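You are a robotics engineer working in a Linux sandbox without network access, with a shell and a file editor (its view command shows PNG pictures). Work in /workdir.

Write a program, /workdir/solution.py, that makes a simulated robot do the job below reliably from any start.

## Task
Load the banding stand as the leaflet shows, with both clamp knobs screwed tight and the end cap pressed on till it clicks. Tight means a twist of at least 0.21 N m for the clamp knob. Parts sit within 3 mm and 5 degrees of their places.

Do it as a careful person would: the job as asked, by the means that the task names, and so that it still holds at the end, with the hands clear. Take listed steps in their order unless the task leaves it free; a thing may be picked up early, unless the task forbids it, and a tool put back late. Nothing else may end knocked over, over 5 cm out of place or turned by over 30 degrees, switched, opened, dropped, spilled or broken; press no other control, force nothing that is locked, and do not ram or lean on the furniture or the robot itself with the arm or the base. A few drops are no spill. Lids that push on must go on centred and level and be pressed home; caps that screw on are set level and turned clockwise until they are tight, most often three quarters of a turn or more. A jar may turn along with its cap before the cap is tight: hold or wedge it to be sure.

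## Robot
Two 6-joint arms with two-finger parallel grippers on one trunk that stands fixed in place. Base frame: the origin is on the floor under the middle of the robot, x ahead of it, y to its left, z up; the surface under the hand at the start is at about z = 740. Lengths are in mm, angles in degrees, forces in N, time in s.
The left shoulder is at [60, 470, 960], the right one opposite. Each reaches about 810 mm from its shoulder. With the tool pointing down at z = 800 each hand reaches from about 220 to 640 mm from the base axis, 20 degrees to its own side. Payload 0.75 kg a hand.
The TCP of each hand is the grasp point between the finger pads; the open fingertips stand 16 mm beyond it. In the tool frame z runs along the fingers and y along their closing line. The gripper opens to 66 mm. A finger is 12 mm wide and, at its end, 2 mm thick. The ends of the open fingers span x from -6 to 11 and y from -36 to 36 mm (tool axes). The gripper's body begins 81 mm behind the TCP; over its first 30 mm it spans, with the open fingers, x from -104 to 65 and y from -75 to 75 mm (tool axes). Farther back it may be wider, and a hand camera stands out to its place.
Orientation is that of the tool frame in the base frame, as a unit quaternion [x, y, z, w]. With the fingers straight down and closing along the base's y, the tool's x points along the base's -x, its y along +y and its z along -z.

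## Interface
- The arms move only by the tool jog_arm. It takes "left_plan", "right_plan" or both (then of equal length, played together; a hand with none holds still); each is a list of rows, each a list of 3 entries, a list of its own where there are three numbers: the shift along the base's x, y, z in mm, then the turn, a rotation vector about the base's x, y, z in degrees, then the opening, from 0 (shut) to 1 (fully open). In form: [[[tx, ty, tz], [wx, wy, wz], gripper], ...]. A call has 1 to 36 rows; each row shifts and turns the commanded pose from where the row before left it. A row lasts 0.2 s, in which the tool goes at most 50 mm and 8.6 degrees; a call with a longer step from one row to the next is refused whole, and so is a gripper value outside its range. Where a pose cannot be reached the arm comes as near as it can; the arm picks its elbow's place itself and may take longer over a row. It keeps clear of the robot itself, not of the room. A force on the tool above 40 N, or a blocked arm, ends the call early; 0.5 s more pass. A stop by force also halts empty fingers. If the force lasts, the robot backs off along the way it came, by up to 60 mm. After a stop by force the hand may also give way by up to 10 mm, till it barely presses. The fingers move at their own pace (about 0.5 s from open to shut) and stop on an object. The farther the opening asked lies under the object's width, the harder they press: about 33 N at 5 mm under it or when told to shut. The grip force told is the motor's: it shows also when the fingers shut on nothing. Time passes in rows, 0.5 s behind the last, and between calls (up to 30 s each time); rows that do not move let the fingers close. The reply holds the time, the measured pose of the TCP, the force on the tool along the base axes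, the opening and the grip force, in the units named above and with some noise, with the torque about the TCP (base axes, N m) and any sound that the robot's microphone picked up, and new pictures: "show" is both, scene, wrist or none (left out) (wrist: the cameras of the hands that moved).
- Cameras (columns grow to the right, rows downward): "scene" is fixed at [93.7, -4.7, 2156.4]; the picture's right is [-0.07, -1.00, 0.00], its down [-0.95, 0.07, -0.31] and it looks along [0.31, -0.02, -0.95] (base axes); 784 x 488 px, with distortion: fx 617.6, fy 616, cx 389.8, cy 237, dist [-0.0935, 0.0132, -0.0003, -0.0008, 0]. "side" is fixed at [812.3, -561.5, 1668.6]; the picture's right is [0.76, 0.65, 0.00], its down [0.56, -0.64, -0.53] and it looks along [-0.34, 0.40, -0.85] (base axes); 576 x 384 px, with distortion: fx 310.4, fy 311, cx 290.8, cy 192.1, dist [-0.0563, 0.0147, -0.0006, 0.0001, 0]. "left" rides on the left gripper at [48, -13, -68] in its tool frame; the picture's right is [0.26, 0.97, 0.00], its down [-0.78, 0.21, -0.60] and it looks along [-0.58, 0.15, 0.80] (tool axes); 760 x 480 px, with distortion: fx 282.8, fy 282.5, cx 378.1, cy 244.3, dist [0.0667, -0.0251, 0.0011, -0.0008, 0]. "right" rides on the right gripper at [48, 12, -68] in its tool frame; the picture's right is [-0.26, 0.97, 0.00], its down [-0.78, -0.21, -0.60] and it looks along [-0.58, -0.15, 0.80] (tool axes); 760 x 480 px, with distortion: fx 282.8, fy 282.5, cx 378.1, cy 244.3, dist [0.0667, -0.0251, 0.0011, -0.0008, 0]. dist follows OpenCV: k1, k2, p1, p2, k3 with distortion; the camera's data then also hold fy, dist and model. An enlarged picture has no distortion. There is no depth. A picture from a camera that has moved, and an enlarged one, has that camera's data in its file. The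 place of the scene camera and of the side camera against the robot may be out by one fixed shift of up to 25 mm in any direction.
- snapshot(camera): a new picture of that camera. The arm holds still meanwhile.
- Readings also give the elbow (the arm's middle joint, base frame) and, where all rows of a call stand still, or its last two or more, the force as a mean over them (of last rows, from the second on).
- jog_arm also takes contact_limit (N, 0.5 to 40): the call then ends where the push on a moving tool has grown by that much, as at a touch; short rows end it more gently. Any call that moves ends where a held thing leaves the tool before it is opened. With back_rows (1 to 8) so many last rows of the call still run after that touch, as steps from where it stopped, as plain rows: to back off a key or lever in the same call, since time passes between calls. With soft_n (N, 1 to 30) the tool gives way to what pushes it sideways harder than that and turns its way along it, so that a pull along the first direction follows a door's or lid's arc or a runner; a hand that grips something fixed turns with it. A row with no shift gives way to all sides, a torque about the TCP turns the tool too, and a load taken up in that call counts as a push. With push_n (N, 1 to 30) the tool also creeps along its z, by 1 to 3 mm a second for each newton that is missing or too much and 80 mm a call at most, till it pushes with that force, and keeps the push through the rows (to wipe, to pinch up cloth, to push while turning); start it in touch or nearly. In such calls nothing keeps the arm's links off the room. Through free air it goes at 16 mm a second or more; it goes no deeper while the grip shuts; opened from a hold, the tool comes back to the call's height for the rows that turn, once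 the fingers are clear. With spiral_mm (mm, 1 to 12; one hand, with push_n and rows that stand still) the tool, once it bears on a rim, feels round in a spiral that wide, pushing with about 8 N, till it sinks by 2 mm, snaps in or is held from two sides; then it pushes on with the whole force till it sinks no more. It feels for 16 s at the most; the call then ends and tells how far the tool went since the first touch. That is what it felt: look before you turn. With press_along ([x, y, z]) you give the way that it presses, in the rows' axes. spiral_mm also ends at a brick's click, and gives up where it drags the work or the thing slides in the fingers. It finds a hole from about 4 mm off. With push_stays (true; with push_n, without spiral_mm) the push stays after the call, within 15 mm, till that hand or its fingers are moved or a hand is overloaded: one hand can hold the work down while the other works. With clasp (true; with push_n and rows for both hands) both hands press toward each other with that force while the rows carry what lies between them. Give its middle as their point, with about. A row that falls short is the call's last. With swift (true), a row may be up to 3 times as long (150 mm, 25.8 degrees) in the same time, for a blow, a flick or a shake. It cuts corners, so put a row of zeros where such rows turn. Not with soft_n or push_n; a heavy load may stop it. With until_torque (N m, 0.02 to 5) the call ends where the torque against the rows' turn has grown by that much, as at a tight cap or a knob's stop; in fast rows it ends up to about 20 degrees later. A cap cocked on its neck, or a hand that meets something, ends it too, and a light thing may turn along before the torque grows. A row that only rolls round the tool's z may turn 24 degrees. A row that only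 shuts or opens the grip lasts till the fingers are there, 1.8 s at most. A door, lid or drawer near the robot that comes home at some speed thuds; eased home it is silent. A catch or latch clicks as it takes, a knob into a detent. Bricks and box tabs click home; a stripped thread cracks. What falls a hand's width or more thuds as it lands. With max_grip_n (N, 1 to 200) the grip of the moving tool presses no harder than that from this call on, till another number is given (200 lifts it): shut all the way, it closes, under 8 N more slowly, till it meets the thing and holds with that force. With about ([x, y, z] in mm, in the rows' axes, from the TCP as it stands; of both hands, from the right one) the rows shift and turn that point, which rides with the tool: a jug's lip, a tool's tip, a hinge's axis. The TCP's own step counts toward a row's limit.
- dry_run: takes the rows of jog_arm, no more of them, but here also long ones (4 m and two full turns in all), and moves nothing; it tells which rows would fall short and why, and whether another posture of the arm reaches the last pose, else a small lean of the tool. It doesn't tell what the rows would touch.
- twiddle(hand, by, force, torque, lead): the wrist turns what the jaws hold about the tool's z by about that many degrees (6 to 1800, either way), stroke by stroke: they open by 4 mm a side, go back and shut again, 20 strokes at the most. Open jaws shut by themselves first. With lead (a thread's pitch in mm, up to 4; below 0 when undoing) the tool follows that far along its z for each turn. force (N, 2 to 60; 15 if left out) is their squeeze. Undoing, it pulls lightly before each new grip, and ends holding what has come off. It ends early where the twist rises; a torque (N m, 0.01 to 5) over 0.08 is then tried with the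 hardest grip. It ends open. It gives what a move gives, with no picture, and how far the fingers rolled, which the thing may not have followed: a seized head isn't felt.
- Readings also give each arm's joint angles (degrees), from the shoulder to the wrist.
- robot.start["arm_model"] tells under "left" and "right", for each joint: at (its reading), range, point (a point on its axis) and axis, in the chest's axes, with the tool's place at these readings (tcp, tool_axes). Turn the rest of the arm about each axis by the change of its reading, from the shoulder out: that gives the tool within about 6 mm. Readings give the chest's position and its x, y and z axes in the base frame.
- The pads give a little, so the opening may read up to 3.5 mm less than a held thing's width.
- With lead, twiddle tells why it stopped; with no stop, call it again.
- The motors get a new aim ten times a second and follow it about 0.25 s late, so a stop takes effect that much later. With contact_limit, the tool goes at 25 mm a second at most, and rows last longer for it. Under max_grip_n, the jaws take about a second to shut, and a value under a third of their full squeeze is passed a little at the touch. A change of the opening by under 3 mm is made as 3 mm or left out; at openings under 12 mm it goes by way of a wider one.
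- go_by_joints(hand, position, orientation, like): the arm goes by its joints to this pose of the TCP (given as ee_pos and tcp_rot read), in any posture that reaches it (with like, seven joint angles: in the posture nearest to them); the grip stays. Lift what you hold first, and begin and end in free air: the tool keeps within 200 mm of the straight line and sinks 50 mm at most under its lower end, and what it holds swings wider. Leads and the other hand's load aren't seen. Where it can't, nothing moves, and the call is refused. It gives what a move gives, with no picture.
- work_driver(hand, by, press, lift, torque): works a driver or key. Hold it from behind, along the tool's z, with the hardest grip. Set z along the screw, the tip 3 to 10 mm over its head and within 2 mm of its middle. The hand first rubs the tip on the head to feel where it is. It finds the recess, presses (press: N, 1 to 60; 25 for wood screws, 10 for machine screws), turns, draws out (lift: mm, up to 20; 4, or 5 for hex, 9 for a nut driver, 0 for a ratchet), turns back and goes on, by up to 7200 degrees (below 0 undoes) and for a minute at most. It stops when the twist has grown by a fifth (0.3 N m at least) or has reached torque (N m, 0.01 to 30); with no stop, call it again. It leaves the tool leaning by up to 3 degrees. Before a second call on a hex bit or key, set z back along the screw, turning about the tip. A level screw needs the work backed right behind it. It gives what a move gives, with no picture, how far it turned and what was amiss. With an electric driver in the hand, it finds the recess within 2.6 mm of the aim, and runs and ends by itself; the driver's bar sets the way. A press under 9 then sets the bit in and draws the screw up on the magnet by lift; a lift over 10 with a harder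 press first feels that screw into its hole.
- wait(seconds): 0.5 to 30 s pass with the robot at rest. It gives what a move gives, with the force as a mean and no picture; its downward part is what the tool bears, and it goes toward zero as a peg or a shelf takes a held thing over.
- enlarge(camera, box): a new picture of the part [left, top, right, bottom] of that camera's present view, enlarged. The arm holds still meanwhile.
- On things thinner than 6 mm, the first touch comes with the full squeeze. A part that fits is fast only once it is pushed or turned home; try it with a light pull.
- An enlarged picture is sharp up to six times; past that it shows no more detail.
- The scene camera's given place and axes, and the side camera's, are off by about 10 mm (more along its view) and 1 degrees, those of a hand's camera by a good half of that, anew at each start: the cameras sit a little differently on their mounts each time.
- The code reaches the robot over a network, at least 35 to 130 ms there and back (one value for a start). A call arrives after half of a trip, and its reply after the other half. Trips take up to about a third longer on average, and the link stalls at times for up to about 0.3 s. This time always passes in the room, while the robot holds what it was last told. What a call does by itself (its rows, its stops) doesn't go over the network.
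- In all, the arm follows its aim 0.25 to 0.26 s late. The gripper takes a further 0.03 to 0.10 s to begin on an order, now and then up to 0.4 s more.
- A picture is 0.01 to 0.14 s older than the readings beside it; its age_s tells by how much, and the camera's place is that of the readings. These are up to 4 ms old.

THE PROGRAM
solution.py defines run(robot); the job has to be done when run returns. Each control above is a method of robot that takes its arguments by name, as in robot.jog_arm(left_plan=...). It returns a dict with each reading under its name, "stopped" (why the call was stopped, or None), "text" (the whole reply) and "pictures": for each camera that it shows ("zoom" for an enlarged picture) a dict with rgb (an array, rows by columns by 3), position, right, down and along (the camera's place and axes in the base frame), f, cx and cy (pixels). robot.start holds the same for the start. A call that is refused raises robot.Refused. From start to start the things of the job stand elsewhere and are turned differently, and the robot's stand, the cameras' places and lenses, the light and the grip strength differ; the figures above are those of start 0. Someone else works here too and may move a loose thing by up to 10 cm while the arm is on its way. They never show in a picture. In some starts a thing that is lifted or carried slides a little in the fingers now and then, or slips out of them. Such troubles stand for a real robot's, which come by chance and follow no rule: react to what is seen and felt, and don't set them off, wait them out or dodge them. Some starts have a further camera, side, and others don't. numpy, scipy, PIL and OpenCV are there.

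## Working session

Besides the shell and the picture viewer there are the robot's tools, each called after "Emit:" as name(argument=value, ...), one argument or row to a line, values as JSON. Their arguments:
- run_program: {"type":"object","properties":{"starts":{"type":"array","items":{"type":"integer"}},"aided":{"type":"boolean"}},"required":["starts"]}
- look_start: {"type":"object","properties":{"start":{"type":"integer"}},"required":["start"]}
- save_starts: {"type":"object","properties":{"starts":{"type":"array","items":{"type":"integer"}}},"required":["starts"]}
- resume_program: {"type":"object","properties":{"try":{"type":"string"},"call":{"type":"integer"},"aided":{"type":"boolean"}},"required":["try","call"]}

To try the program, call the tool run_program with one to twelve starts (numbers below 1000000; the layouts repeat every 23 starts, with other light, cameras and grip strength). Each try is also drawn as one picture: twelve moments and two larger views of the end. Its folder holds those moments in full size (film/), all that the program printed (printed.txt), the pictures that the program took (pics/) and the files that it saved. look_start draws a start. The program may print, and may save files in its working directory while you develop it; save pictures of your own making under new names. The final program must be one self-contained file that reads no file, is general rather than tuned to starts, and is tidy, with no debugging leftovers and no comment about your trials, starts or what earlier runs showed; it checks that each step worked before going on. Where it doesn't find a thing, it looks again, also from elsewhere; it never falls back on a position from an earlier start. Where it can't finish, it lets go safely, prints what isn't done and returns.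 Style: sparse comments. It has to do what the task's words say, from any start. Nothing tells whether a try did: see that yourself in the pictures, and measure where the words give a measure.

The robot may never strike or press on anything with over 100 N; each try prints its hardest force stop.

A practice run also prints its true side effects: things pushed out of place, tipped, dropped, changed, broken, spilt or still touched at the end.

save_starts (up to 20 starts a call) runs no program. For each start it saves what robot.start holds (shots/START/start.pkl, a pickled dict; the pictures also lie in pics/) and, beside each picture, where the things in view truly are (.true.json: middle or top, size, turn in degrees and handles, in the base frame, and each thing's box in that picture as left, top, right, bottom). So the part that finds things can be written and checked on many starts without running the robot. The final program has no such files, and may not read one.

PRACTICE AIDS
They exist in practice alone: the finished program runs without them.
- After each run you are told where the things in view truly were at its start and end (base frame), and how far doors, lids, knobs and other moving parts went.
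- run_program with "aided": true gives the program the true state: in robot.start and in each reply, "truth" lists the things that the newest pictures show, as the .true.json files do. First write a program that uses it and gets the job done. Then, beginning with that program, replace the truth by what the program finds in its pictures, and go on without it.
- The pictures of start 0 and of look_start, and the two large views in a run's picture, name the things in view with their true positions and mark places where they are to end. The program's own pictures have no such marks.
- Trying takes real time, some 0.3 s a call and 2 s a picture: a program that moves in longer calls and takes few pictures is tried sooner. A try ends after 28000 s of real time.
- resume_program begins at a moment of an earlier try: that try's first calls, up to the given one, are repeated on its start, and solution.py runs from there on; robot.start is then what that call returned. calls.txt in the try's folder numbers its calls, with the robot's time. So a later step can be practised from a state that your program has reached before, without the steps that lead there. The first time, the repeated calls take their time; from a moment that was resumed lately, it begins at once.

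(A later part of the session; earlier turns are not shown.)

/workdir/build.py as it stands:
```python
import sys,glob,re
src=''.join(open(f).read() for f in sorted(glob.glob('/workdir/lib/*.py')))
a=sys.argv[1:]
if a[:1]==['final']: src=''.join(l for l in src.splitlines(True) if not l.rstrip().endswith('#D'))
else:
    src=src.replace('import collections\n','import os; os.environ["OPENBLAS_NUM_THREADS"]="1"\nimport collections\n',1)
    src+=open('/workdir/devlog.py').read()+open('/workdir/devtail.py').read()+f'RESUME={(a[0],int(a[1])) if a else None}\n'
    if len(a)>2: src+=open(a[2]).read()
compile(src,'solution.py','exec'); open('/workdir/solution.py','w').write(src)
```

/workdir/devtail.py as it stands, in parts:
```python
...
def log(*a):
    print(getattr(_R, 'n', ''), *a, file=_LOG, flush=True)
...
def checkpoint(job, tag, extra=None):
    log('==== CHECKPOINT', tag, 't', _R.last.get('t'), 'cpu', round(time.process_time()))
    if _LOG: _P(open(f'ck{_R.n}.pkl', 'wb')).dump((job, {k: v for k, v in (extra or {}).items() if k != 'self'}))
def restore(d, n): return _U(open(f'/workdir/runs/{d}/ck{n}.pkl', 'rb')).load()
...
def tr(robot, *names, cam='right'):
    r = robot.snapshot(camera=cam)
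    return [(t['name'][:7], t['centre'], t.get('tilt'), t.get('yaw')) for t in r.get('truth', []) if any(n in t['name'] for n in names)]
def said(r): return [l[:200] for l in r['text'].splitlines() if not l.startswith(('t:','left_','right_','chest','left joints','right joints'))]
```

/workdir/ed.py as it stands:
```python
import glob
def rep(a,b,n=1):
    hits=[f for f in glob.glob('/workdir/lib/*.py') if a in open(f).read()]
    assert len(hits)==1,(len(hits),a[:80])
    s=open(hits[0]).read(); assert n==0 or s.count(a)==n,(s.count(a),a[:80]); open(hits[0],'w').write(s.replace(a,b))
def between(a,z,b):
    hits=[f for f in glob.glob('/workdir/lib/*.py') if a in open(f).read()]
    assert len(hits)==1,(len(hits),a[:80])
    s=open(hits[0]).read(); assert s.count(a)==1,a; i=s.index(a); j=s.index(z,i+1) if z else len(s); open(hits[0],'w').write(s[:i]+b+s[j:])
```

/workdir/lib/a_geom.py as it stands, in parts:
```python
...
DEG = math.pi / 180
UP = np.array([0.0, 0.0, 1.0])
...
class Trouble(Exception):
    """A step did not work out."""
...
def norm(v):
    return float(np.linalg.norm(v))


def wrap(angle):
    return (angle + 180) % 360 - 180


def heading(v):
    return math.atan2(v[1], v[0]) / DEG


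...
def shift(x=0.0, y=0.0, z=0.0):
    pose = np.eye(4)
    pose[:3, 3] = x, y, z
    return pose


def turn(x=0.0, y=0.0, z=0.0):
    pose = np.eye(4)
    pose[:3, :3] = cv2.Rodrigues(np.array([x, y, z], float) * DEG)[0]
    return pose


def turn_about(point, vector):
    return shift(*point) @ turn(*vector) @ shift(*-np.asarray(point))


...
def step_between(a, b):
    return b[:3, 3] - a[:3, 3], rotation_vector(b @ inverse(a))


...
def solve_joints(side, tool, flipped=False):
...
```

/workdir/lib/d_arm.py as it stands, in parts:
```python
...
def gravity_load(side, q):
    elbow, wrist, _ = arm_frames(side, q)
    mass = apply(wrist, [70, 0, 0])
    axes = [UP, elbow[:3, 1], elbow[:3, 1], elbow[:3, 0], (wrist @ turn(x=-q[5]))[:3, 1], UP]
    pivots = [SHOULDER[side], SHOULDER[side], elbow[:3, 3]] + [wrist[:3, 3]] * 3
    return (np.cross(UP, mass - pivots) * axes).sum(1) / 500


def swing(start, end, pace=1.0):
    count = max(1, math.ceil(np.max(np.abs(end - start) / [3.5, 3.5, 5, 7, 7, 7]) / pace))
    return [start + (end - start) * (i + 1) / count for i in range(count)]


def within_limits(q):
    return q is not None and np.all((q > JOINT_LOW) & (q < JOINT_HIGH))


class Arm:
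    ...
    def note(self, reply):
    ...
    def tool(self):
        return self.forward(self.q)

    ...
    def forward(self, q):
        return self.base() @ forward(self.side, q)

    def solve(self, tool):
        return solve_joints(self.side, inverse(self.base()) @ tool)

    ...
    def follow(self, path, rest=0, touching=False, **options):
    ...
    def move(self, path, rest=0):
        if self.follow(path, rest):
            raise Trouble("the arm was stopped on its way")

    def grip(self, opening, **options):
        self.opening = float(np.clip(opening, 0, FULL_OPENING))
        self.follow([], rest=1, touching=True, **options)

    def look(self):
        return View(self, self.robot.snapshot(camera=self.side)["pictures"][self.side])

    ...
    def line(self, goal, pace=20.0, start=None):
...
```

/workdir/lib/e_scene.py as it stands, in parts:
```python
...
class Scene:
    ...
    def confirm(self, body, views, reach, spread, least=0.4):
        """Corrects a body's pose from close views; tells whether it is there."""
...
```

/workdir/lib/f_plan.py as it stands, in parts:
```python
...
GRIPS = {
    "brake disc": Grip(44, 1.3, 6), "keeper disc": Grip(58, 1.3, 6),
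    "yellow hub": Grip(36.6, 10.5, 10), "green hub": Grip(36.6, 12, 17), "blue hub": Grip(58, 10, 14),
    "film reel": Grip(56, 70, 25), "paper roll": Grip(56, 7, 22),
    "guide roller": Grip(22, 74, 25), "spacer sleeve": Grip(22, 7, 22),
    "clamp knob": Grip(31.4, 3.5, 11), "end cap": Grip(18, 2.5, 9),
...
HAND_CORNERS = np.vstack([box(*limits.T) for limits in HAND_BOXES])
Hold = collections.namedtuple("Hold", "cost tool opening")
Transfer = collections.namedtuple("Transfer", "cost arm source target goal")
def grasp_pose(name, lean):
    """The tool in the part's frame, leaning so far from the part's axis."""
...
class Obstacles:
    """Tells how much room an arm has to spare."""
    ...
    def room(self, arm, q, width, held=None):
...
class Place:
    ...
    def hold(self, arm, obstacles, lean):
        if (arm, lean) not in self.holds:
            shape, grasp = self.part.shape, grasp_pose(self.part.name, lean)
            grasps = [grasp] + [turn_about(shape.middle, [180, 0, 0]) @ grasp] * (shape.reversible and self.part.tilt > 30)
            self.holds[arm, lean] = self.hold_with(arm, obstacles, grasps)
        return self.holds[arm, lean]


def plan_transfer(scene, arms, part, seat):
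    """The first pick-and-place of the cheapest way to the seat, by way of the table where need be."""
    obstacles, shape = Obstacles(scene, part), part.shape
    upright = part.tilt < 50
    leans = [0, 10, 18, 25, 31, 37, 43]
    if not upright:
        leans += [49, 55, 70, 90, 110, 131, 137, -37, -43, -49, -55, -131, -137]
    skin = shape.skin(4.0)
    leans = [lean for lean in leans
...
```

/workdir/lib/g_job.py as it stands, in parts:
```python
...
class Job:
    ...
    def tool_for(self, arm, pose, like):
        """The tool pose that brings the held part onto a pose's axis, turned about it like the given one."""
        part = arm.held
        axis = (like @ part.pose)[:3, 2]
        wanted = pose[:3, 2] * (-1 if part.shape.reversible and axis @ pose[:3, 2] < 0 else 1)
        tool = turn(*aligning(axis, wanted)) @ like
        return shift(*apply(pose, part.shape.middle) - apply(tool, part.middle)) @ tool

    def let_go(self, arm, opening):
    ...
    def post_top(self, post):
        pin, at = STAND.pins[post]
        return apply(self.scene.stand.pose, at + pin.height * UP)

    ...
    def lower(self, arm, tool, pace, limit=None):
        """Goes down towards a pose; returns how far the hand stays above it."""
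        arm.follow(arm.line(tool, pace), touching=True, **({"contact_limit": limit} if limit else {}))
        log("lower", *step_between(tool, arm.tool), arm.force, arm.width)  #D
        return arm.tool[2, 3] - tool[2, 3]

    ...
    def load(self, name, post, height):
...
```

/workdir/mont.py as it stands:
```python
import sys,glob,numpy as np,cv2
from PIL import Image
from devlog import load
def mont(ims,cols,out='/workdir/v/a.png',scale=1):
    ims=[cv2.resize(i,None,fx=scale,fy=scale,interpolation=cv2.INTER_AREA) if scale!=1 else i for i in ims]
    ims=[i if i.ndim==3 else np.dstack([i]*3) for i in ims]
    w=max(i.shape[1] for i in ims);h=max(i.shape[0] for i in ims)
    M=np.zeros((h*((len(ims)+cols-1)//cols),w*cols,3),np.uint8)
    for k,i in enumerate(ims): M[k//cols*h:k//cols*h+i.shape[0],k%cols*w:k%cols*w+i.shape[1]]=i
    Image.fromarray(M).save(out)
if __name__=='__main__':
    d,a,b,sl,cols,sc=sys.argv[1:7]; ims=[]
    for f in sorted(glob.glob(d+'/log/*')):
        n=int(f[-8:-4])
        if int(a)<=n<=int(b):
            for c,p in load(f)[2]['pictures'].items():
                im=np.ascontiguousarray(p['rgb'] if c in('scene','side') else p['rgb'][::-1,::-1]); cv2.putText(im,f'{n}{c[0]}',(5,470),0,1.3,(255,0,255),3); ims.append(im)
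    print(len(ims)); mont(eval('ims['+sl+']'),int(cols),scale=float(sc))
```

View /workdir/v/a.png

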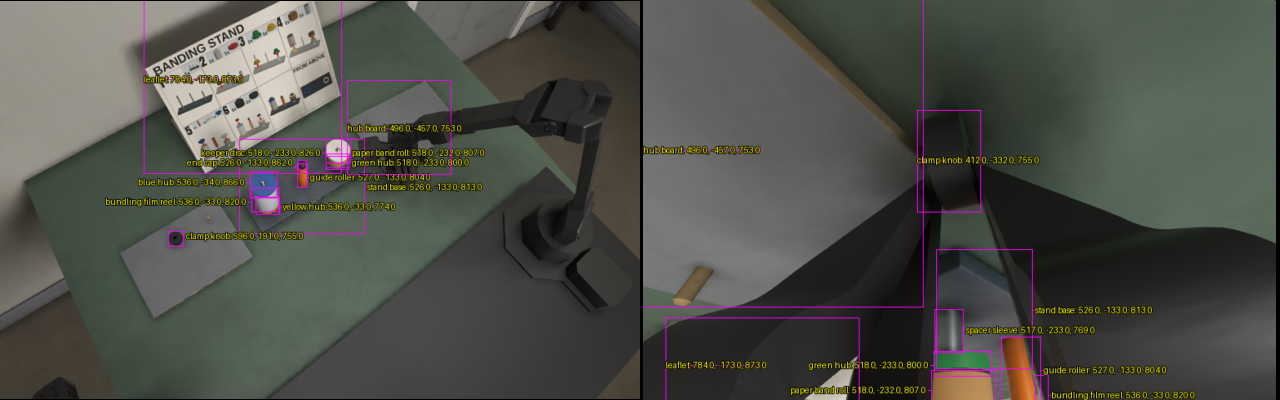

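```bash
cd /workdir && python - <<'E'
from ed import *
between("        arm.follow(arm.line(above, 8) + arm.line(shift(z=0.5)","        arm.grip(0)\n        log(\"width\"",'''        leeway = 1 + GRIPS[part.name].length / 9
        for attempt in range(5):
            arm.follow(arm.line(above, 8) + arm.line(tool, 6, above), contact_limit=16)
            error = arm.tool[:3, 3] - tool[:3, 3]
            log("pick err", error, arm.force)  #D
            if abs(error[2]) < leeway + 0.2 * attempt and norm(error[:2]) < 2 + 0.3 * attempt:
                break
        else:
            raise Trouble(f"the fingers do not get round the {part.name}")
''')
E
python build.py 013_start4 321 x/e2.py
```

```text
(no output)
```

Emit:
resume_program(
  try="013_start4",
  call=321,
  aided=true,
)

```text
start 4: the program ran to its end; ended at 583 s after 57 calls; force stops 0; side effects: none; picture: runs/015_start4/film.png
truly, at the start (base frame, mm): stand base middle [526.0, -133.0, 813.0], turned -95.0 degrees; brake disc middle [500.0, 107.0, 752.0], turned -94.0 degrees; yellow hub middle [411.0, -545.0, 760.0], turned -18.0 degrees; bundling film reel middle [659.0, 316.0, 795.0], turned 11.0 degrees; blue hub middle [506.0, 197.0, 760.0], turned -94.0 degrees; guide roller middle [590.0, 101.0, 798.0], turned -94.0 degrees; spacer sleeve middle [487.0, -573.0, 763.0], turned 10.0 degrees; green hub middle [520.0, 339.0, 762.0], turned -32.0 degrees; paper band roll middle [558.0, -533.0, 763.0], turned -162.0 degrees; keeper disc middle [414.0, -408.0, 752.0], turned 98.0 degrees; clamp knob middle [596.0, 191.0, 755.0], turned 86.0 degrees; clamp knob middle [416.0, -326.0, 755.0], turned -69.0 degrees; end cap middle [565.0, -403.0, 755.0], turned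 87.0 degrees; hub board middle [489.0, -451.0, 753.0], turned -95.0 degrees; hub board middle [551.0, 194.0, 753.0], turned -94.0 degrees
truly, at the end (base frame, mm): stand base middle [526.0, -133.0, 813.0], turned -95.0 degrees; yellow hub middle [536.0, -33.0, 774.0], turned 95.0 degrees; bundling film reel middle [536.0, -33.0, 820.0], turned -59.0 degrees; blue hub middle [535.0, -34.0, 866.0], turned -24.0 degrees; guide roller middle [527.0, -133.0, 804.0], turned -145.0 degrees; green hub middle [517.0, -233.0, 800.0], turned 173.0 degrees; paper band roll middle [518.0, -232.0, 807.0], turned -122.0 degrees; keeper disc middle [518.0, -233.0, 826.0], turned 57.0 degrees; clamp knob middle [596.0, 191.0, 755.0], turned 86.0 degrees; clamp knob middle [518.0, -233.0, 844.0], turned 160.0 degrees; end cap middle [526.0, -133.0, 862.0], turned 122.0 degrees; hub board middle [489.0, -451.0, 753.0], turned -95.0 degrees; leaflet middle [784.0, -173.0, 873.0], turned -94.0 degrees; hub board middle [551.0, 194.0, 753.0], turned -94.0 degrees
```

```bash
cd /workdir; cat runs/015*/out.txt | tail -n +17
```

```text
338 lower [ 0.5  0.3 12.6] [ 0.6 -0.7 -0.1] [-7.7 -5.5 16.9] 17.0
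339 20 7.4 [] [('stand b', [526.0, -133.0, 813.0], 0, -95.0), ('end cap', [527.0, -133.0, 863.0], 1, 125.0)]
340 lower [ 0.5  0.3 15.2] [ 0.6 -0.8 -0.1] [-6.6 -6.2 17.3] 17.2
341 23 7.8 [] [('stand b', [526.0, -133.0, 813.0], 0, -95.0), ('end cap', [527.0, -133.0, 863.0], 1, 124.0)]
342 lower [ 1.   0.8 16.2] [ 0.8 -1.  -0.1] [-6.9 -4.4 17.1] 17.2
343 ['heard: snap'] [('stand b', [526.0, -133.0, 813.0], 0, -95.0), ('end cap', [527.0, -133.0, 862.0], 2, 123.0)]
347 confirm end cap 0.63 [-0.2 -0.6  0.1] [-0.1 -0.3 -0. ]
348 [ 1.2  0.4 -9.8] [('stand b', [526.0, -133.0, 813.0], 0, -95.0), ('end cap', [526.0, -133.0, 862.0], 0, 122.0)]
348 plan clamp knob right 3.8 direct tilt 0 (0.2, 10, [18, 26, 118, 14, 30, -53]) (1.6, 10, [26, 34, 81, 5, 56, -27])
350 confirm clamp knob 0.85 [ 0.3  0.4 -0.2] [ 0. -0.  0.]
352 confirm clamp knob 0.79 [0.  0.3 0.4] [ 0. -0.  0.]
353 pick err [-1.6 -1.2 -0.2] [-0.1  0.4  1.2]
354 width 30.7 31.4
356 confirm clamp knob 0.78 [ 0.3 -0.3 -0.1] [ 0.1 -0.3 -0. ]
358 confirm clamp knob 0.82 [-0.1 -0.1  0. ] [ 0.4 -0.2 -0.1]
358 confirm  0.8 [-0.4  0.1  0. ] [-0.   0.   0.2]
359 tip [-0.3  0.  -0. ] 0.61
360 home [ 0.2  1.3 -0.5]
361 home [1.4 0.5 0.2]
362 home [-0.3  0.5 -0.9]
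362 ==== CHECKPOINT knob t 570.9 cpu 3
363 lower [-0.1 -0.3  2.3] [0.1 0.1 0.3] [-2.5 -2.4  5.5] 30.9
364 [] [('stand b', [526.0, -133.0, 813.0], 0, -95.0), ('clamp k', [596.0, 191.0, 755.0], 0, 86.0), ('clamp k', [518.0, -233.0, 844.0], 0, -81.0)]
366 0 [26.5 33.  81.7  1.9 55.7 -4.9] [-0.2 -0.7 -1.1] [1.6 0.6 0.1] [4. 3. 3.] [] [('stand b', [526.0, -133.0, 813.0], 0, -95.0), ('clamp k', [596.0, 191.0, 755.0], 0, 86.0), ('clamp k', [518.0, -233.0, 844.0], 0, -100.0)]
368 1 [27.8 33.2 81.2 -2.2 56.3 18.7] [-0.2 -0.6 -1.2] [-4.1 -2.   1. ] [10. -4.  4.] [] [('stand b', [526.0, -133.0, 813.0], 0, -95.0), ('clamp k', [596.0, 191.0, 755.0], 0, 86.0), ('clamp k', [518.0, -233.0, 844.0], 0, -121.0)]
370 2 [29.  33.9 80.  -6.1 58.2 41.7] [-0.5 -0.8 -1.2] [-3.1 -2.1  1. ] [10.  1. -2.] [] [('stand b', [526.0, -133.0, 813.0], 0, -95.0), ('clamp k', [596.0, 191.0, 755.0], 0, 86.0), ('clamp k', [518.0, -233.0, 844.0], 0, -140.0)]
372 3 [29.9 35.3 77.6 -8.5 61.6 63.3] [-0.5 -0.8 -1.4] [-4.3 -2.8  1.4] [7. 0. 5.] [] [('stand b', [526.0, -133.0, 813.0], 0, -95.0), ('clamp k', [596.0, 191.0, 755.0], 0, 86.0), ('clamp k', [518.0, -233.0, 844.0], 0, -160.0)]
374 4 [30.4 37.2 74.2 -9.9 66.3 83.8] [-0.4 -1.1 -1.5] [-5.4 -3.4  2.1] [4. 4. 6.] [] [('stand b', [526.0, -133.0, 813.0], 0, -95.0), ('clamp k', [596.0, 191.0, 755.0], 0, 86.0), ('clamp k', [518.0, -233.0, 844.0], 0, -180.0)]
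376 5 [ 30.6  39.4  70.1 -10.   71.6 103.4] [-0.6 -1.  -1.6] [-6.2 -3.3  1.5] [10. -6.  9.] [] [('stand b', [526.0, -133.0, 813.0], 0, -95.0), ('clamp k', [596.0, 191.0, 755.0], 0, 86.0), ('clamp k', [518.0, -233.0, 844.0], 0, 161.0)]
378 [('stand b', [526.0, -133.0, 813.0], 0, -95.0), ('clamp k', [596.0, 191.0, 755.0], 0, 86.0), ('clamp k', [518.0, -233.0, 844.0], 0, 160.0)]
378 END t None cpu 3
```

```bash
cd /workdir && python - <<'E'
from ed import *
rep('''def plan_transfer(scene, arms, part, seat):''','''def turning_arc(arm, obstacles, point, lean):
    """The longest clockwise run of tool poses round a knob whose underside is at the point."""
    grasp, run, best, last = grasp_pose(KNOB, lean), [], [], None
    tools = [shift(*point) @ turn(z=-yaw) @ grasp for yaw in range(0, 360, ARC_STEP)]
    postures = [arm.solve(tool) for tool in tools]
    free = [fit_to_turn(arm, obstacles, q) for q in postures]
    for tool, q, fit in 2 * list(zip(tools, postures, free)):
        if not fit or run and np.abs(q - last).max() > 2.4 * ARC_STEP:
            run = []
        if fit:
            run, last = run + [tool], q
        best = max(best, run, key=len)
    return best


def fit_to_turn(arm, obstacles, q):
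    return within_limits(q) and q[2] > 36 and q[4] > 18 and obstacles.room(arm, q, KNOB_OPENING) > 1


def plan_transfer(scene, arms, part, seat):''')
rep('''Hold = collections''','''KNOB, KNOB_OPENING, THREAD_PITCH, ARC_STEP = "clamp knob", 48.0, 1.25, 5
Hold = collections''')
E
cat > x/e3.py <<'E'
def experiment(job, robot, arm, post, seat, hold, top, **k):
    part = arm.held; obstacles = Obstacles(job.scene)
    for lean in (0, 10, 18, 25, 31, 37, 43): log(lean, [5*len(turning_arc(a, obstacles, job.post_top(p) - 4*UP, lean)) for a in job.arms for p in (0, 2)])
    tool = job.tool_for(arm, shift(*top - 3.5 * UP), hold.tool)
    job.lower(arm, tool, 3)
    def stroke(tool, angle, pace, **o):
        a = arm.tool; n = math.ceil(angle / pace)
        path = [arm.solve(shift(z=-s * 1.25 / 360) @ turn_about(top, [0, 0, -s]) @ tool) for s in np.linspace(0, angle, n + 1)[1:]]
        st = arm.follow(path, touching=True, **o)
        log('stroke', angle, round((heading(a[:3,1]) - heading(arm.tool[:3,1])+10) % 360-10, 1), arm.force, arm.torque * 100, arm.width, said(robot.last))
        return st
    stroke(tool, 120, 7)
    job.let_go(arm, KNOB_OPENING); z = -1.6
    for i in range(14):
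        arc = turning_arc(arm, obstacles, top + z * UP, 0)[1:-1]
        arm.move(swing(arm.q, arm.solve(arc[0])) if i else arm.line(arc[-12]) + [arm.solve(t) for t in arc[-12::-1]], rest=1)
        log('err', arm.tool[:3,3] - arc[0][:3,3])
        job.scene.confirm(part, [arm.look()], 2, (1, 1, 2, 1, 1, 1), 0.25); log(z, part.pose[:3,3] - top, [(t['centre'], t['yaw']) for t in robot.last['truth'] if t['name'] in (KNOB, 'stand base') and t['centre'][2] > 800])
        checkpoint(job, 'turn', dict(arm=arm, post=post, top=top, z=z, part=part))
        arm.grip(0)
        angle = 5 * (len(arc) - 1)
        if stroke(arm.tool, angle, 7 if z > -5.5 else 3, until_torque=0.2): break
        z -= angle * 1.25 / 360
        arm.grip(KNOB_OPENING)
    tool = arm.tool
    for i in range(1, 25):
        arm.follow([arm.solve(turn_about(top, [0, 0, -3 * i]) @ tool)], touching=True)
        log(3 * i, round(wrap(heading(tool[:3,1]) - heading(arm.tool[:3,1])), 1), arm.torque * 100, arm.width, said(robot.last), [t[1:] for t in tr(robot, 'knob', 'stand') if t[1][2] > 800] if i % 2 else '')
E
python build.py 015_start4 362 x/e3.py
```

```text
(no output)
```

```bash
cd /workdir && head -3 runs/015_start4/calls.txt; tail -2 runs/015_start4/calls.txt
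```

```text
1 0.2 s snapshot
2 0.3 s snapshot
3 5.0 s jog_arm
377 582.5 s jog_arm
378 582.6 s snapshot
```

Emit:
resume_program(
  try="015_start4",
  call=362,
  aided=true,
)

```text
start 4: the program ran to its end; ended at 754 s after 81 calls; force stops 0; side effects: band nut1 is still touched; picture: runs/016_start4/film.png
truly, at the start (base frame, mm): stand base middle [526.0, -133.0, 813.0], turned -95.0 degrees; brake disc middle [500.0, 107.0, 752.0], turned -94.0 degrees; yellow hub middle [411.0, -545.0, 760.0], turned -18.0 degrees; bundling film reel middle [659.0, 316.0, 795.0], turned 11.0 degrees; blue hub middle [506.0, 197.0, 760.0], turned -94.0 degrees; guide roller middle [590.0, 101.0, 798.0], turned -94.0 degrees; spacer sleeve middle [487.0, -573.0, 763.0], turned 10.0 degrees; green hub middle [520.0, 339.0, 762.0], turned -32.0 degrees; paper band roll middle [558.0, -533.0, 763.0], turned -162.0 degrees; keeper disc middle [414.0, -408.0, 752.0], turned 98.0 degrees; clamp knob middle [596.0, 191.0, 755.0], turned 86.0 degrees; clamp knob middle [416.0, -326.0, 755.0], turned -69.0 degrees; end cap middle [565.0, -403.0, 755.0], turned 87.0 degrees; hub board middle [489.0, -451.0, 753.0], turned -95.0 degrees; hub board middle [551.0, 194.0, 753.0], turned -94.0 degrees
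truly, at the end (base frame, mm): stand base middle [525.0, -133.0, 813.0], turned -96.0 degrees; brake disc middle [535.0, -34.0, 758.0], turned -167.0 degrees; yellow hub middle [535.0, -34.0, 774.0], turned 95.0 degrees; bundling film reel middle [536.0, -34.0, 820.0], turned -60.0 degrees; blue hub middle [535.0, -34.0, 866.0], turned -25.0 degrees; guide roller middle [526.0, -134.0, 804.0], turned -145.0 degrees; green hub middle [515.0, -233.0, 800.0], turned -102.0 degrees; paper band roll middle [514.0, -233.0, 807.0], turned -36.0 degrees; keeper disc middle [515.0, -232.0, 826.0], turned 151.0 degrees; clamp knob middle [596.0, 191.0, 755.0], turned 86.0 degrees; clamp knob middle [515.0, -233.0, 838.0], turned -57.0 degrees; end cap middle [525.0, -133.0, 862.0], turned 122.0 degrees; hub board middle [489.0, -451.0, 753.0], turned -95.0 degrees; leaflet middle [784.0, -173.0, 873.0], turned -94.0 degrees
```

```bash
cd /workdir; cat runs/016*/out.txt | cut -c1-220
```

```text
362 0 [0, 0, 0, 340]
362 10 [0, 0, 0, 330]
362 18 [0, 0, 0, 330]
362 25 [0, 0, 70, 280]
362 31 [0, 0, 90, 120]
362 37 [45, 0, 110, 105]
362 43 [70, 0, 55, 95]
363 lower [-0.4 -0.3  2.3] [0.1 0.1 0.3] [-2.9 -1.6  5.8] 30.9
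364 stroke 120 119.9 [-6.2 -4.3  1.1] [  1. -25.   4.] 30.9 []
367 err [-1.3 -1.  -1. ]
368 confirm clamp knob 0.78 [-0.6  0.5  0.2] [-0.1  0.   0. ]
368 -1.6 [-1.5 -0.4 -1.6] [([526.0, -133.0, 813.0], -95.0), ([518.0, -233.0, 844.0], 160.0)]
368 ==== CHECKPOINT turn t None cpu 1
371 stroke 325 324.9 [-0.4 -0.3  0.6] [11.  9.  4.] 28.8 []
374 err [4.8 1.2 6.3]
375 confirm clamp knob 0.85 [-0.4 -0.  -1.2] [-0.2  0.1  0. ]
375 -2.7284722222222224 [-1.9 -0.4 -2.8] [([526.0, -133.0, 813.0], -95.0), ([518.0, -233.0, 842.0], -159.0)]
375 ==== CHECKPOINT turn t None cpu 1
378 stroke 325 324.5 [ 6.6  3.5 -7.3] [  4. -20.   2.] 29.0 []
381 err [-1.5 -2.9 -3.8]
382 confirm clamp knob 0.77 [-0.5 -0.1 -1. ] [ 0.2  0.1 -0. ]
382 -3.8569444444444447 [-2.4 -0.5 -3.8] [([526.0, -133.0, 813.0], -95.0), ([517.0, -233.0, 841.0], -119.0)]
382 ==== CHECKPOINT turn t None cpu 2
385 stroke 325 324.7 [2.9 1.4 1.6] [-2.  9.  4.] 28.8 []
388 err [4.  2.3 2.4]
389 confirm clamp knob 0.81 [-0.1 -0.  -1.5] [-0.3  0.1  0. ]
389 -4.9854166666666675 [-2.4 -0.5 -5.3] [([526.0, -133.0, 813.0], -95.0), ([517.0, -233.0, 840.0], -70.0)]
389 ==== CHECKPOINT turn t None cpu 2
392 stroke 325 325.0 [ 6.6  4.1 -2.1] [13.  6.  1.] 29.0 []
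395 err [-3.4 -3.7 -2. ]
396 confirm clamp knob 0.74 [-1.5 -0.2 -0.6] [ 0.2 -0.2 -0. ]
396 -6.11388888888889 [-3.9 -0.8 -5.9] [([525.0, -134.0, 813.0], -96.0), ([515.0, -233.0, 839.0], -29.0)]
396 ==== CHECKPOINT turn t None cpu 2
401 stroke 325 324.7 [4.8 2.1 0.1] [ 4. 27.  7.] 28.6 []
404 err [5.  4.9 7.1]
405 confirm clamp knob 0.82 [-0.2 -0.  -1.5] [-0.3  0.   0. ]
405 -7.242361111111112 [-4.1 -0.8 -7.4] [([525.0, -133.0, 813.0], -96.0), ([515.0, -233.0, 838.0], 22.0)]
405 ==== CHECKPOINT turn t None cpu 2
407 STOP stopped in row 27 (right hand): the held thing left the tool; the commanded pose is now the measured one
407 stroke 325 79.8 [-3.5 -1.8 -0.2] [ 3. -8. -2.] 0.0 ['stopped in row 27 (right hand): the held thing left the tool; the commanded pose is now the measured one']
409 3 2.9 [-1.  0.  1.] 0.0 [] [([525.0, -133.0, 813.0], 0, -96.0), ([515.0, -233.0, 838.0], 0, -56.0)]
410 6 5.8 [-12.   8.   2.] 0.0 [] 
412 9 8.7 [-4.  7.  5.] 0.0 [] [([525.0, -133.0, 813.0], 0, -96.0), ([515.0, -233.0, 838.0], 0, -55.0)]
413 12 11.8 [-2. -8.  3.] 0.0 [] 
415 15 14.7 [-3. 14.  4.] 0.0 [] [([525.0, -133.0, 813.0], 0, -96.0), ([515.0, -233.0, 838.0], 0, -55.0)]
416 18 17.8 [-5.  8.  4.] 0.0 [] 
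418 21 20.9 [  1. -11.   0.] 0.0 [] [([525.0, -133.0, 813.0], 0, -96.0), ([515.0, -233.0, 838.0], 0, -56.0)]
419 24 23.8 [-1. -4.  1.] 0.0 [] 
421 27 27.1 [  4. -10.   3.] 0.0 [] [([525.0, -133.0, 813.0], 0, -96.0), ([515.0, -233.0, 838.0], 0, -56.0)]
422 30 30.2 [ 2. -5.  2.] 0.0 [] 
424 33 33.0 [-4.  8. -3.] 0.0 [] [([525.0, -133.0, 813.0], 0, -96.0), ([515.0, -233.0, 838.0], 0, -56.0)]
425 36 36.1 [  2. -12.   2.] 0.0 [] 
427 39 38.7 [2. 2. 0.] 0.0 [] [([525.0, -133.0, 813.0], 0, -96.0), ([515.0, -233.0, 838.0], 0, -56.0)]
428 42 42.3 [ 5. -7. -1.] 0.0 [] 
430 45 45.2 [-2.  6.  2.] 0.0 [] [([525.0, -133.0, 813.0], 0, -96.0), ([515.0, -233.0, 838.0], 0, -56.0)]
431 48 48.3 [-3. -3.  1.] 0.0 [] 
433 51 51.5 [ 6. -8. -1.] 0.0 [] [([525.0, -133.0, 813.0], 0, -96.0), ([515.0, -233.0, 838.0], 0, -56.0)]
434 54 54.7 [  6. -14.  -2.] 0.0 [] 
436 57 57.2 [-6.  4.  4.] 0.0 [] [([525.0, -133.0, 813.0], 0, -96.0), ([515.0, -233.0, 838.0], 0, -56.0)]
437 60 60.4 [-7.  7.  0.] 0.0 [] 
439 63 63.4 [ -4. -11.   6.] 0.0 [] [([525.0, -133.0, 813.0], 0, -96.0), ([515.0, -233.0, 838.0], 0, -57.0)]
440 66 66.2 [-6. -7.  8.] 0.0 [] 
442 69 69.5 [ 3. -8.  1.] 0.0 [] [([525.0, -133.0, 813.0], 0, -96.0), ([515.0, -233.0, 838.0], 0, -57.0)]
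443 72 72.2 [-8. -8.  8.] 0.0 [] 
443 END t 753.8 cpu 3
```

```bash
cd /workdir && cat > x/e3.py <<'E'
def experiment(job, robot, arm, post, seat, hold, top, **k):
    part = arm.held; obstacles = Obstacles(job.scene)
    tool = job.tool_for(arm, shift(*top - 3.5 * UP), hold.tool)
    job.lower(arm, tool, 3)
    def stroke(tool, angle, pace, **o):
        a = arm.tool; n = math.ceil(angle / pace)
        path = [arm.solve(shift(z=-s * 1.25 / 360) @ turn_about(c, [0, 0, -s]) @ tool) for s in np.linspace(0, angle, n + 1)[1:]]
        st = arm.follow(path, touching=True, **o)
        log('stroke', angle, round((heading(a[:3,1]) - heading(arm.tool[:3,1])+10) % 360-10, 1), arm.force, arm.torque * 100, arm.width, said(robot.last))
        return st
    c = top
    stroke(tool, 120, 7)
    job.let_go(arm, KNOB_OPENING)
    for i in range(14):
        c = part.pose[:3, 3]
        arc = turning_arc(arm, obstacles, c, 10)[1:-1]
        k = min(range(len(arc)), key=lambda k: np.abs(arm.solve(arc[k]) - arm.q).max())
        arm.move(arm.line(shift(z=14) @ arm.tool, 7) + [arm.solve(shift(z=14) @ t) for t in arc[k::-1]], rest=1)
        job.scene.confirm(part, [arm.look()], 2, (1, 1, 2, .1, .1, 1), 0.25); log(part.pose[:3,3] - top, [(t['centre'], t['yaw']) for t in robot.last['truth'] if t['name'] in (KNOB, 'stand base', 'keeper disc') and t['centre'][2] > 800])
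        tool = shift(*part.pose[:3, 3] - c) @ arc[0]; c = part.pose[:3, 3]
        for _ in range(4):
            arm.move(arm.line(shift(z=14) @ tool, 7) + arm.line(tool, 5, shift(z=14) @ tool))
            e = arm.tool[:3,3] - tool[:3,3]; log('err', e)
            if np.abs(e).max() < 2: break
        arm.grip(0)
        angle = 5 * (len(arc) - 1)
        if stroke(arm.tool, angle, 7 if c[2] - top[2] > -6.5 else 3, until_torque=0.2): break
        arm.grip(KNOB_OPENING)
    tool = arm.tool
    for i in range(1, 25):
        arm.follow([arm.solve(turn_about(c, [0, 0, -3 * i]) @ tool)], touching=True)
        log(3 * i, round(wrap(heading(tool[:3,1]) - heading(arm.tool[:3,1])), 1), arm.torque * 100, arm.width, said(robot.last), [t[3] for t in tr(robot, 'knob', 'stand', 'keeper') if t[1][2] > 800] if i % 2 else '')
E
python build.py 015_start4 362 x/e3.py
```

```text
(no output)
```

Emit:
resume_program(
  try="015_start4",
  call=362,
  aided=true,
)

```text
start 4: the program ran to its end; ended at 782 s after 86 calls; force stops 0; side effects: band nut1 is still touched; picture: runs/017_start4/film.png
truly, at the start (base frame, mm): stand base middle [526.0, -133.0, 813.0], turned -95.0 degrees; brake disc middle [500.0, 107.0, 752.0], turned -94.0 degrees; yellow hub middle [411.0, -545.0, 760.0], turned -18.0 degrees; bundling film reel middle [659.0, 316.0, 795.0], turned 11.0 degrees; blue hub middle [506.0, 197.0, 760.0], turned -94.0 degrees; guide roller middle [590.0, 101.0, 798.0], turned -94.0 degrees; spacer sleeve middle [487.0, -573.0, 763.0], turned 10.0 degrees; green hub middle [520.0, 339.0, 762.0], turned -32.0 degrees; paper band roll middle [558.0, -533.0, 763.0], turned -162.0 degrees; keeper disc middle [414.0, -408.0, 752.0],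 turned 98.0 degrees; clamp knob middle [596.0, 191.0, 755.0], turned 86.0 degrees; clamp knob middle [416.0, -326.0, 755.0], turned -69.0 degrees; end cap middle [565.0, -403.0, 755.0], turned 87.0 degrees; hub board middle [489.0, -451.0, 753.0], turned -95.0 degrees; hub board middle [551.0, 194.0, 753.0], turned -94.0 degrees
truly, at the end (base frame, mm): stand base middle [526.0, -133.0, 813.0], turned -95.0 degrees; yellow hub middle [535.0, -34.0, 774.0], turned 95.0 degrees; bundling film reel middle [536.0, -34.0, 820.0], turned -59.0 degrees; blue hub middle [535.0, -34.0, 866.0], turned -25.0 degrees; guide roller middle [526.0, -133.0, 804.0], turned -145.0 degrees; green hub middle [516.0, -233.0, 800.0], turned 173.0 degrees; paper band roll middle [516.0, -232.0, 807.0], turned -123.0 degrees; keeper disc middle [516.0, -233.0, 826.0], turned 56.0 degrees; clamp knob middle [596.0, 191.0, 755.0], turned 86.0 degrees; clamp knob middle [516.0, -233.0, 837.0], turned 145.0 degrees; end cap middle [526.0, -133.0, 862.0], turned 122.0 degrees; hub board middle [489.0, -451.0, 753.0], turned -95.0 degrees; leaflet middle [784.0, -173.0, 873.0], turned -94.0 degrees
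```

```bash
cd /workdir; cat runs/017*/out.txt | grep -v confirm| cut -c1-220
```

```text
363 lower [-0.4 -0.3  2.3] [0.1 0.1 0.3] [-2.9 -1.6  5.8] 30.9
364 stroke 120 119.7 [-5.1 -3.6  1.5] [ -9. -10.   4.] 30.9 []
368 [-1.6 -0.2 -1.8] [([526.0, -133.0, 813.0], -95.0), ([518.0, -233.0, 826.0], 57.0), ([518.0, -233.0, 844.0], 160.0)]
369 err [-0.5  1.6 -1.5]
372 stroke 315 315.2 [-7.1 -4.5 -0.3] [-23. -30.   5.] 28.6 []
376 [-1.8 -0.3 -3. ] [([526.0, -133.0, 813.0], -95.0), ([518.0, -233.0, 826.0], 57.0), ([518.0, -233.0, 842.0], -154.0)]
377 err [-0.  -0.5 -0.2]
380 stroke 315 315.0 [-5.7 -2.   0.2] [  2. -29.   2.] 28.6 []
384 [-1.9 -0.3 -3.8] [([526.0, -133.0, 813.0], -95.0), ([518.0, -233.0, 826.0], 57.0), ([517.0, -233.0, 841.0], -108.0)]
385 err [ 1.6 -0.2 -0.5]
388 stroke 315 315.6 [-2.4 -1.7 -0.1] [ -7. -44.   5.] 28.6 []
392 [-1.9 -0.4 -5.1] [([526.0, -133.0, 813.0], -95.0), ([518.0, -233.0, 826.0], 57.0), ([517.0, -233.0, 840.0], -64.0)]
393 err [ 0.6 -0.3 -1.1]
396 stroke 315 315.4 [-6.2 -2.1 -0.8] [  4. -17.   8.] 28.6 []
400 [-2.8 -0.4 -6. ] [([526.0, -133.0, 813.0], -95.0), ([517.0, -233.0, 826.0], 57.0), ([516.0, -233.0, 839.0], -19.0)]
401 err [ 0.8 -1.5 -1.5]
404 stroke 315 315.4 [-2.9 -1.4  1.9] [-28.   1.   7.] 28.6 []
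408 [-3.  -0.3 -7.1] [([526.0, -133.0, 813.0], -95.0), ([517.0, -233.0, 826.0], 57.0), ([516.0, -233.0, 838.0], 27.0)]
409 err [ 0.5  0.2 -0.2]
412 STOP stopped in row 36 (right hand): the torque grew by the amount asked; the commanded pose is now the measured one
412 stroke 315 214.6 [-2.4 -0.9 -1. ] [ 24. -28.  -2.] 28.6 ['stopped in row 36 (right hand): the torque grew by the amount asked; the commanded pose is now the measured one']
414 3 0.7 [20. -5. 20.] 28.8 [] [-95.0, 57.0, 172.0]
415 6 3.3 [ 4.  2. 21.] 28.8 [] 
417 9 6.0 [ 2.  9. 28.] 28.8 [] [-95.0, 57.0, 167.0]
418 12 8.9 [ 16. -38.  39.] 28.8 [] 
420 15 11.6 [12. 13. 31.] 28.8 [] [-95.0, 57.0, 162.0]
421 18 14.1 [  7. -30.  45.] 28.8 [] 
423 21 16.6 [ 5.  1. 50.] 28.8 [] [-95.0, 56.0, 158.0]
424 24 19.4 [ 0.  4. 41.] 28.8 [] 
426 27 22.0 [14.  3. 57.] 28.8 [] [-95.0, 56.0, 153.0]
427 30 25.2 [ 27. -43.  63.] 29.0 [] 
429 33 27.6 [ 22. -26.  72.] 29.0 [] [-95.0, 56.0, 148.0]
430 36 30.4 [ 9. -7. 73.] 29.2 [] 
432 39 34.3 [  6. -20.  56.] 29.6 [] [-95.0, 56.0, 146.0]
433 42 37.7 [ 11. -29.  56.] 30.0 [] 
435 45 40.9 [ 14. -31.  46.] 30.2 [] [-95.0, 56.0, 146.0]
436 48 44.4 [ 14. -36.  44.] 30.4 [] 
438 51 47.8 [ 16. -35.  44.] 30.7 [] [-95.0, 56.0, 145.0]
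439 54 52.7 [ -4. -11.  10.] 29.8 [] 
441 57 56.0 [  2. -25.   9.] 29.4 [] [-95.0, 56.0, 145.0]
442 60 57.9 [ 3.  2. 16.] 29.0 [] 
444 63 61.2 [  8. -16.  23.] 28.6 [] [-95.0, 56.0, 145.0]
445 66 63.7 [ -2. -20.  30.] 28.3 [] 
447 69 66.0 [  1. -18.  40.] 28.3 [] [-95.0, 56.0, 145.0]
448 72 68.9 [ -5. -27.  41.] 28.3 [] 
448 END t 781.7 cpu 2
```

```bash
cd /workdir && cat > t8.py <<'E'
from dev import *
import pickle
def jac(side,q):
    T=forward(side,q); J=[]
    for i in range(6):
        d=np.zeros(6); d[i]=1e-3; m,s=step_between(T,forward(side,q+d)); J.append(np.r_[m/1000/DEG,s]/1e-3)
    return np.array(J).T
D=[]
for d,a,b,side in (('015_start4',321,378,'right'),('017_start4',362,411,'right'),('013_start4',160,371,'right'),('013_start4',160,371,'left'),('013_start4',57,150,'left')):
    job,_=restore({321:'013_start4',362:'015_start4'}.get(a,d),a)
    arm=[x for x in job.arms if x.side==side][0]; aim=arm.aim
    for n in range(a+1,b+1):
        nm,k,r=pickle.load(open(f'runs/{d}/log/{n:04d}.pkl','rb'))
        if nm!='jog_arm' or side+'_plan' not in k: continue
        for m,s,g in k[side+'_plan']: aim=shift(*m)@turn_about(aim[:3,3],s)@aim
        arm.note(r); qc=solve_joints(side,aim)
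        tau=jac(side,arm.reading).T@np.r_[arm.force,arm.torque]
        D.append((arm.reading-qc,tau,gravity_load(side,arm.reading)))
        if d[:3]=='015' and n<344: print(n,arm.reading-qc,tau)
D=np.array(D)
for j in range(6):
    A=np.c_[D[:,0,j],D[:,2,j],np.ones(len(D))]; x=np.linalg.lstsq(A,D[:,1,j],rcond=None)[0]; print(j,x,'Nm/rad',x[0]/DEG,'res',np.std(A@x-D[:,1,j]),'range',D[:,0,j].min(),D[:,0,j].max())
E
python t8.py
```

```text
322 [-0.07  0.38  1.   -0.1  -0.22  0.2 ] [ 0.26  0.07  1.34  0.06  1.14 -0.  ]
324 [-0.11  0.65  0.47 -0.09  0.7   0.08] [-0.12  0.68  2.41 -0.14  1.93 -0.01]
326 [-0.05  0.75  0.23 -0.23  0.14  0.24] [-0.33 -4.8  -2.96  0.02 -0.41  0.02]
328 [ 0.02  0.25  0.07 -0.39  0.27  0.32] [-0.39 -5.18 -2.7   0.01  0.01  0.01]
330 [-0.06  0.09  0.28 -0.17  0.64  0.15] [-0.53 -5.4  -1.81 -0.03  0.96 -0.  ]
332 [-0.02 -0.15 -0.01 -0.33  0.59  0.24] [ 0.18 -7.07 -2.63  0.19  0.94 -0.  ]
334 [ 0.19 -0.19  0.09 -0.41  0.8   0.21] [-0.59 -7.97 -2.94 -0.07  1.1   0.02]
336 [ 0.05 -0.55  0.05 -0.08  0.61  0.1 ] [ 0.13 -6.08 -1.07  0.17  1.78  0.05]
338 [ 0.04 -0.69  0.26 -0.03  0.68  0.03] [-0.02 -8.69 -2.8   0.13  1.53  0.03]
340 [ 0.08 -0.95 -0.02 -0.16  0.84  0.13] [-0.7  -8.96 -3.07 -0.06  1.39  0.02]
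342 [ 0.07 -1.06  0.01 -0.07  0.66  0.08] [ 0.28 -8.91 -3.2   0.27  1.25 -0.  ]
0 [ 0.18  0.   -0.02] Nm/rad 10.503826619720117 res 0.32247058166442777 range -0.45671689302758267 0.5644974557270324
1 [ 1.08 -2.14  0.7 ] Nm/rad 61.597825428084576 res 1.5714029592324794 range -1.0591874825523888 4.322729300745877
2 [ 0.64  2.28 -1.25] Nm/rad 36.782324209626154 res 1.038719073426394 range -2.675178551385372 1.6942974722842337
3 [ 0.01 -0.08 -0.01] Nm/rad 0.42732787538820527 res 0.11756106954068693 range -2.369112985759365 1.7567928047451042
4 [ 0.16 -7.41  0.33] Nm/rad 9.301079526456189 res 0.6091773830485195 range -1.5396558244182046 2.0674659826968806
5 [ 0.01  0.   -0.  ] Nm/rad 0.288421307789224 res 0.026949922418783575 range -1.615993094618661 2.1981101149186557
```

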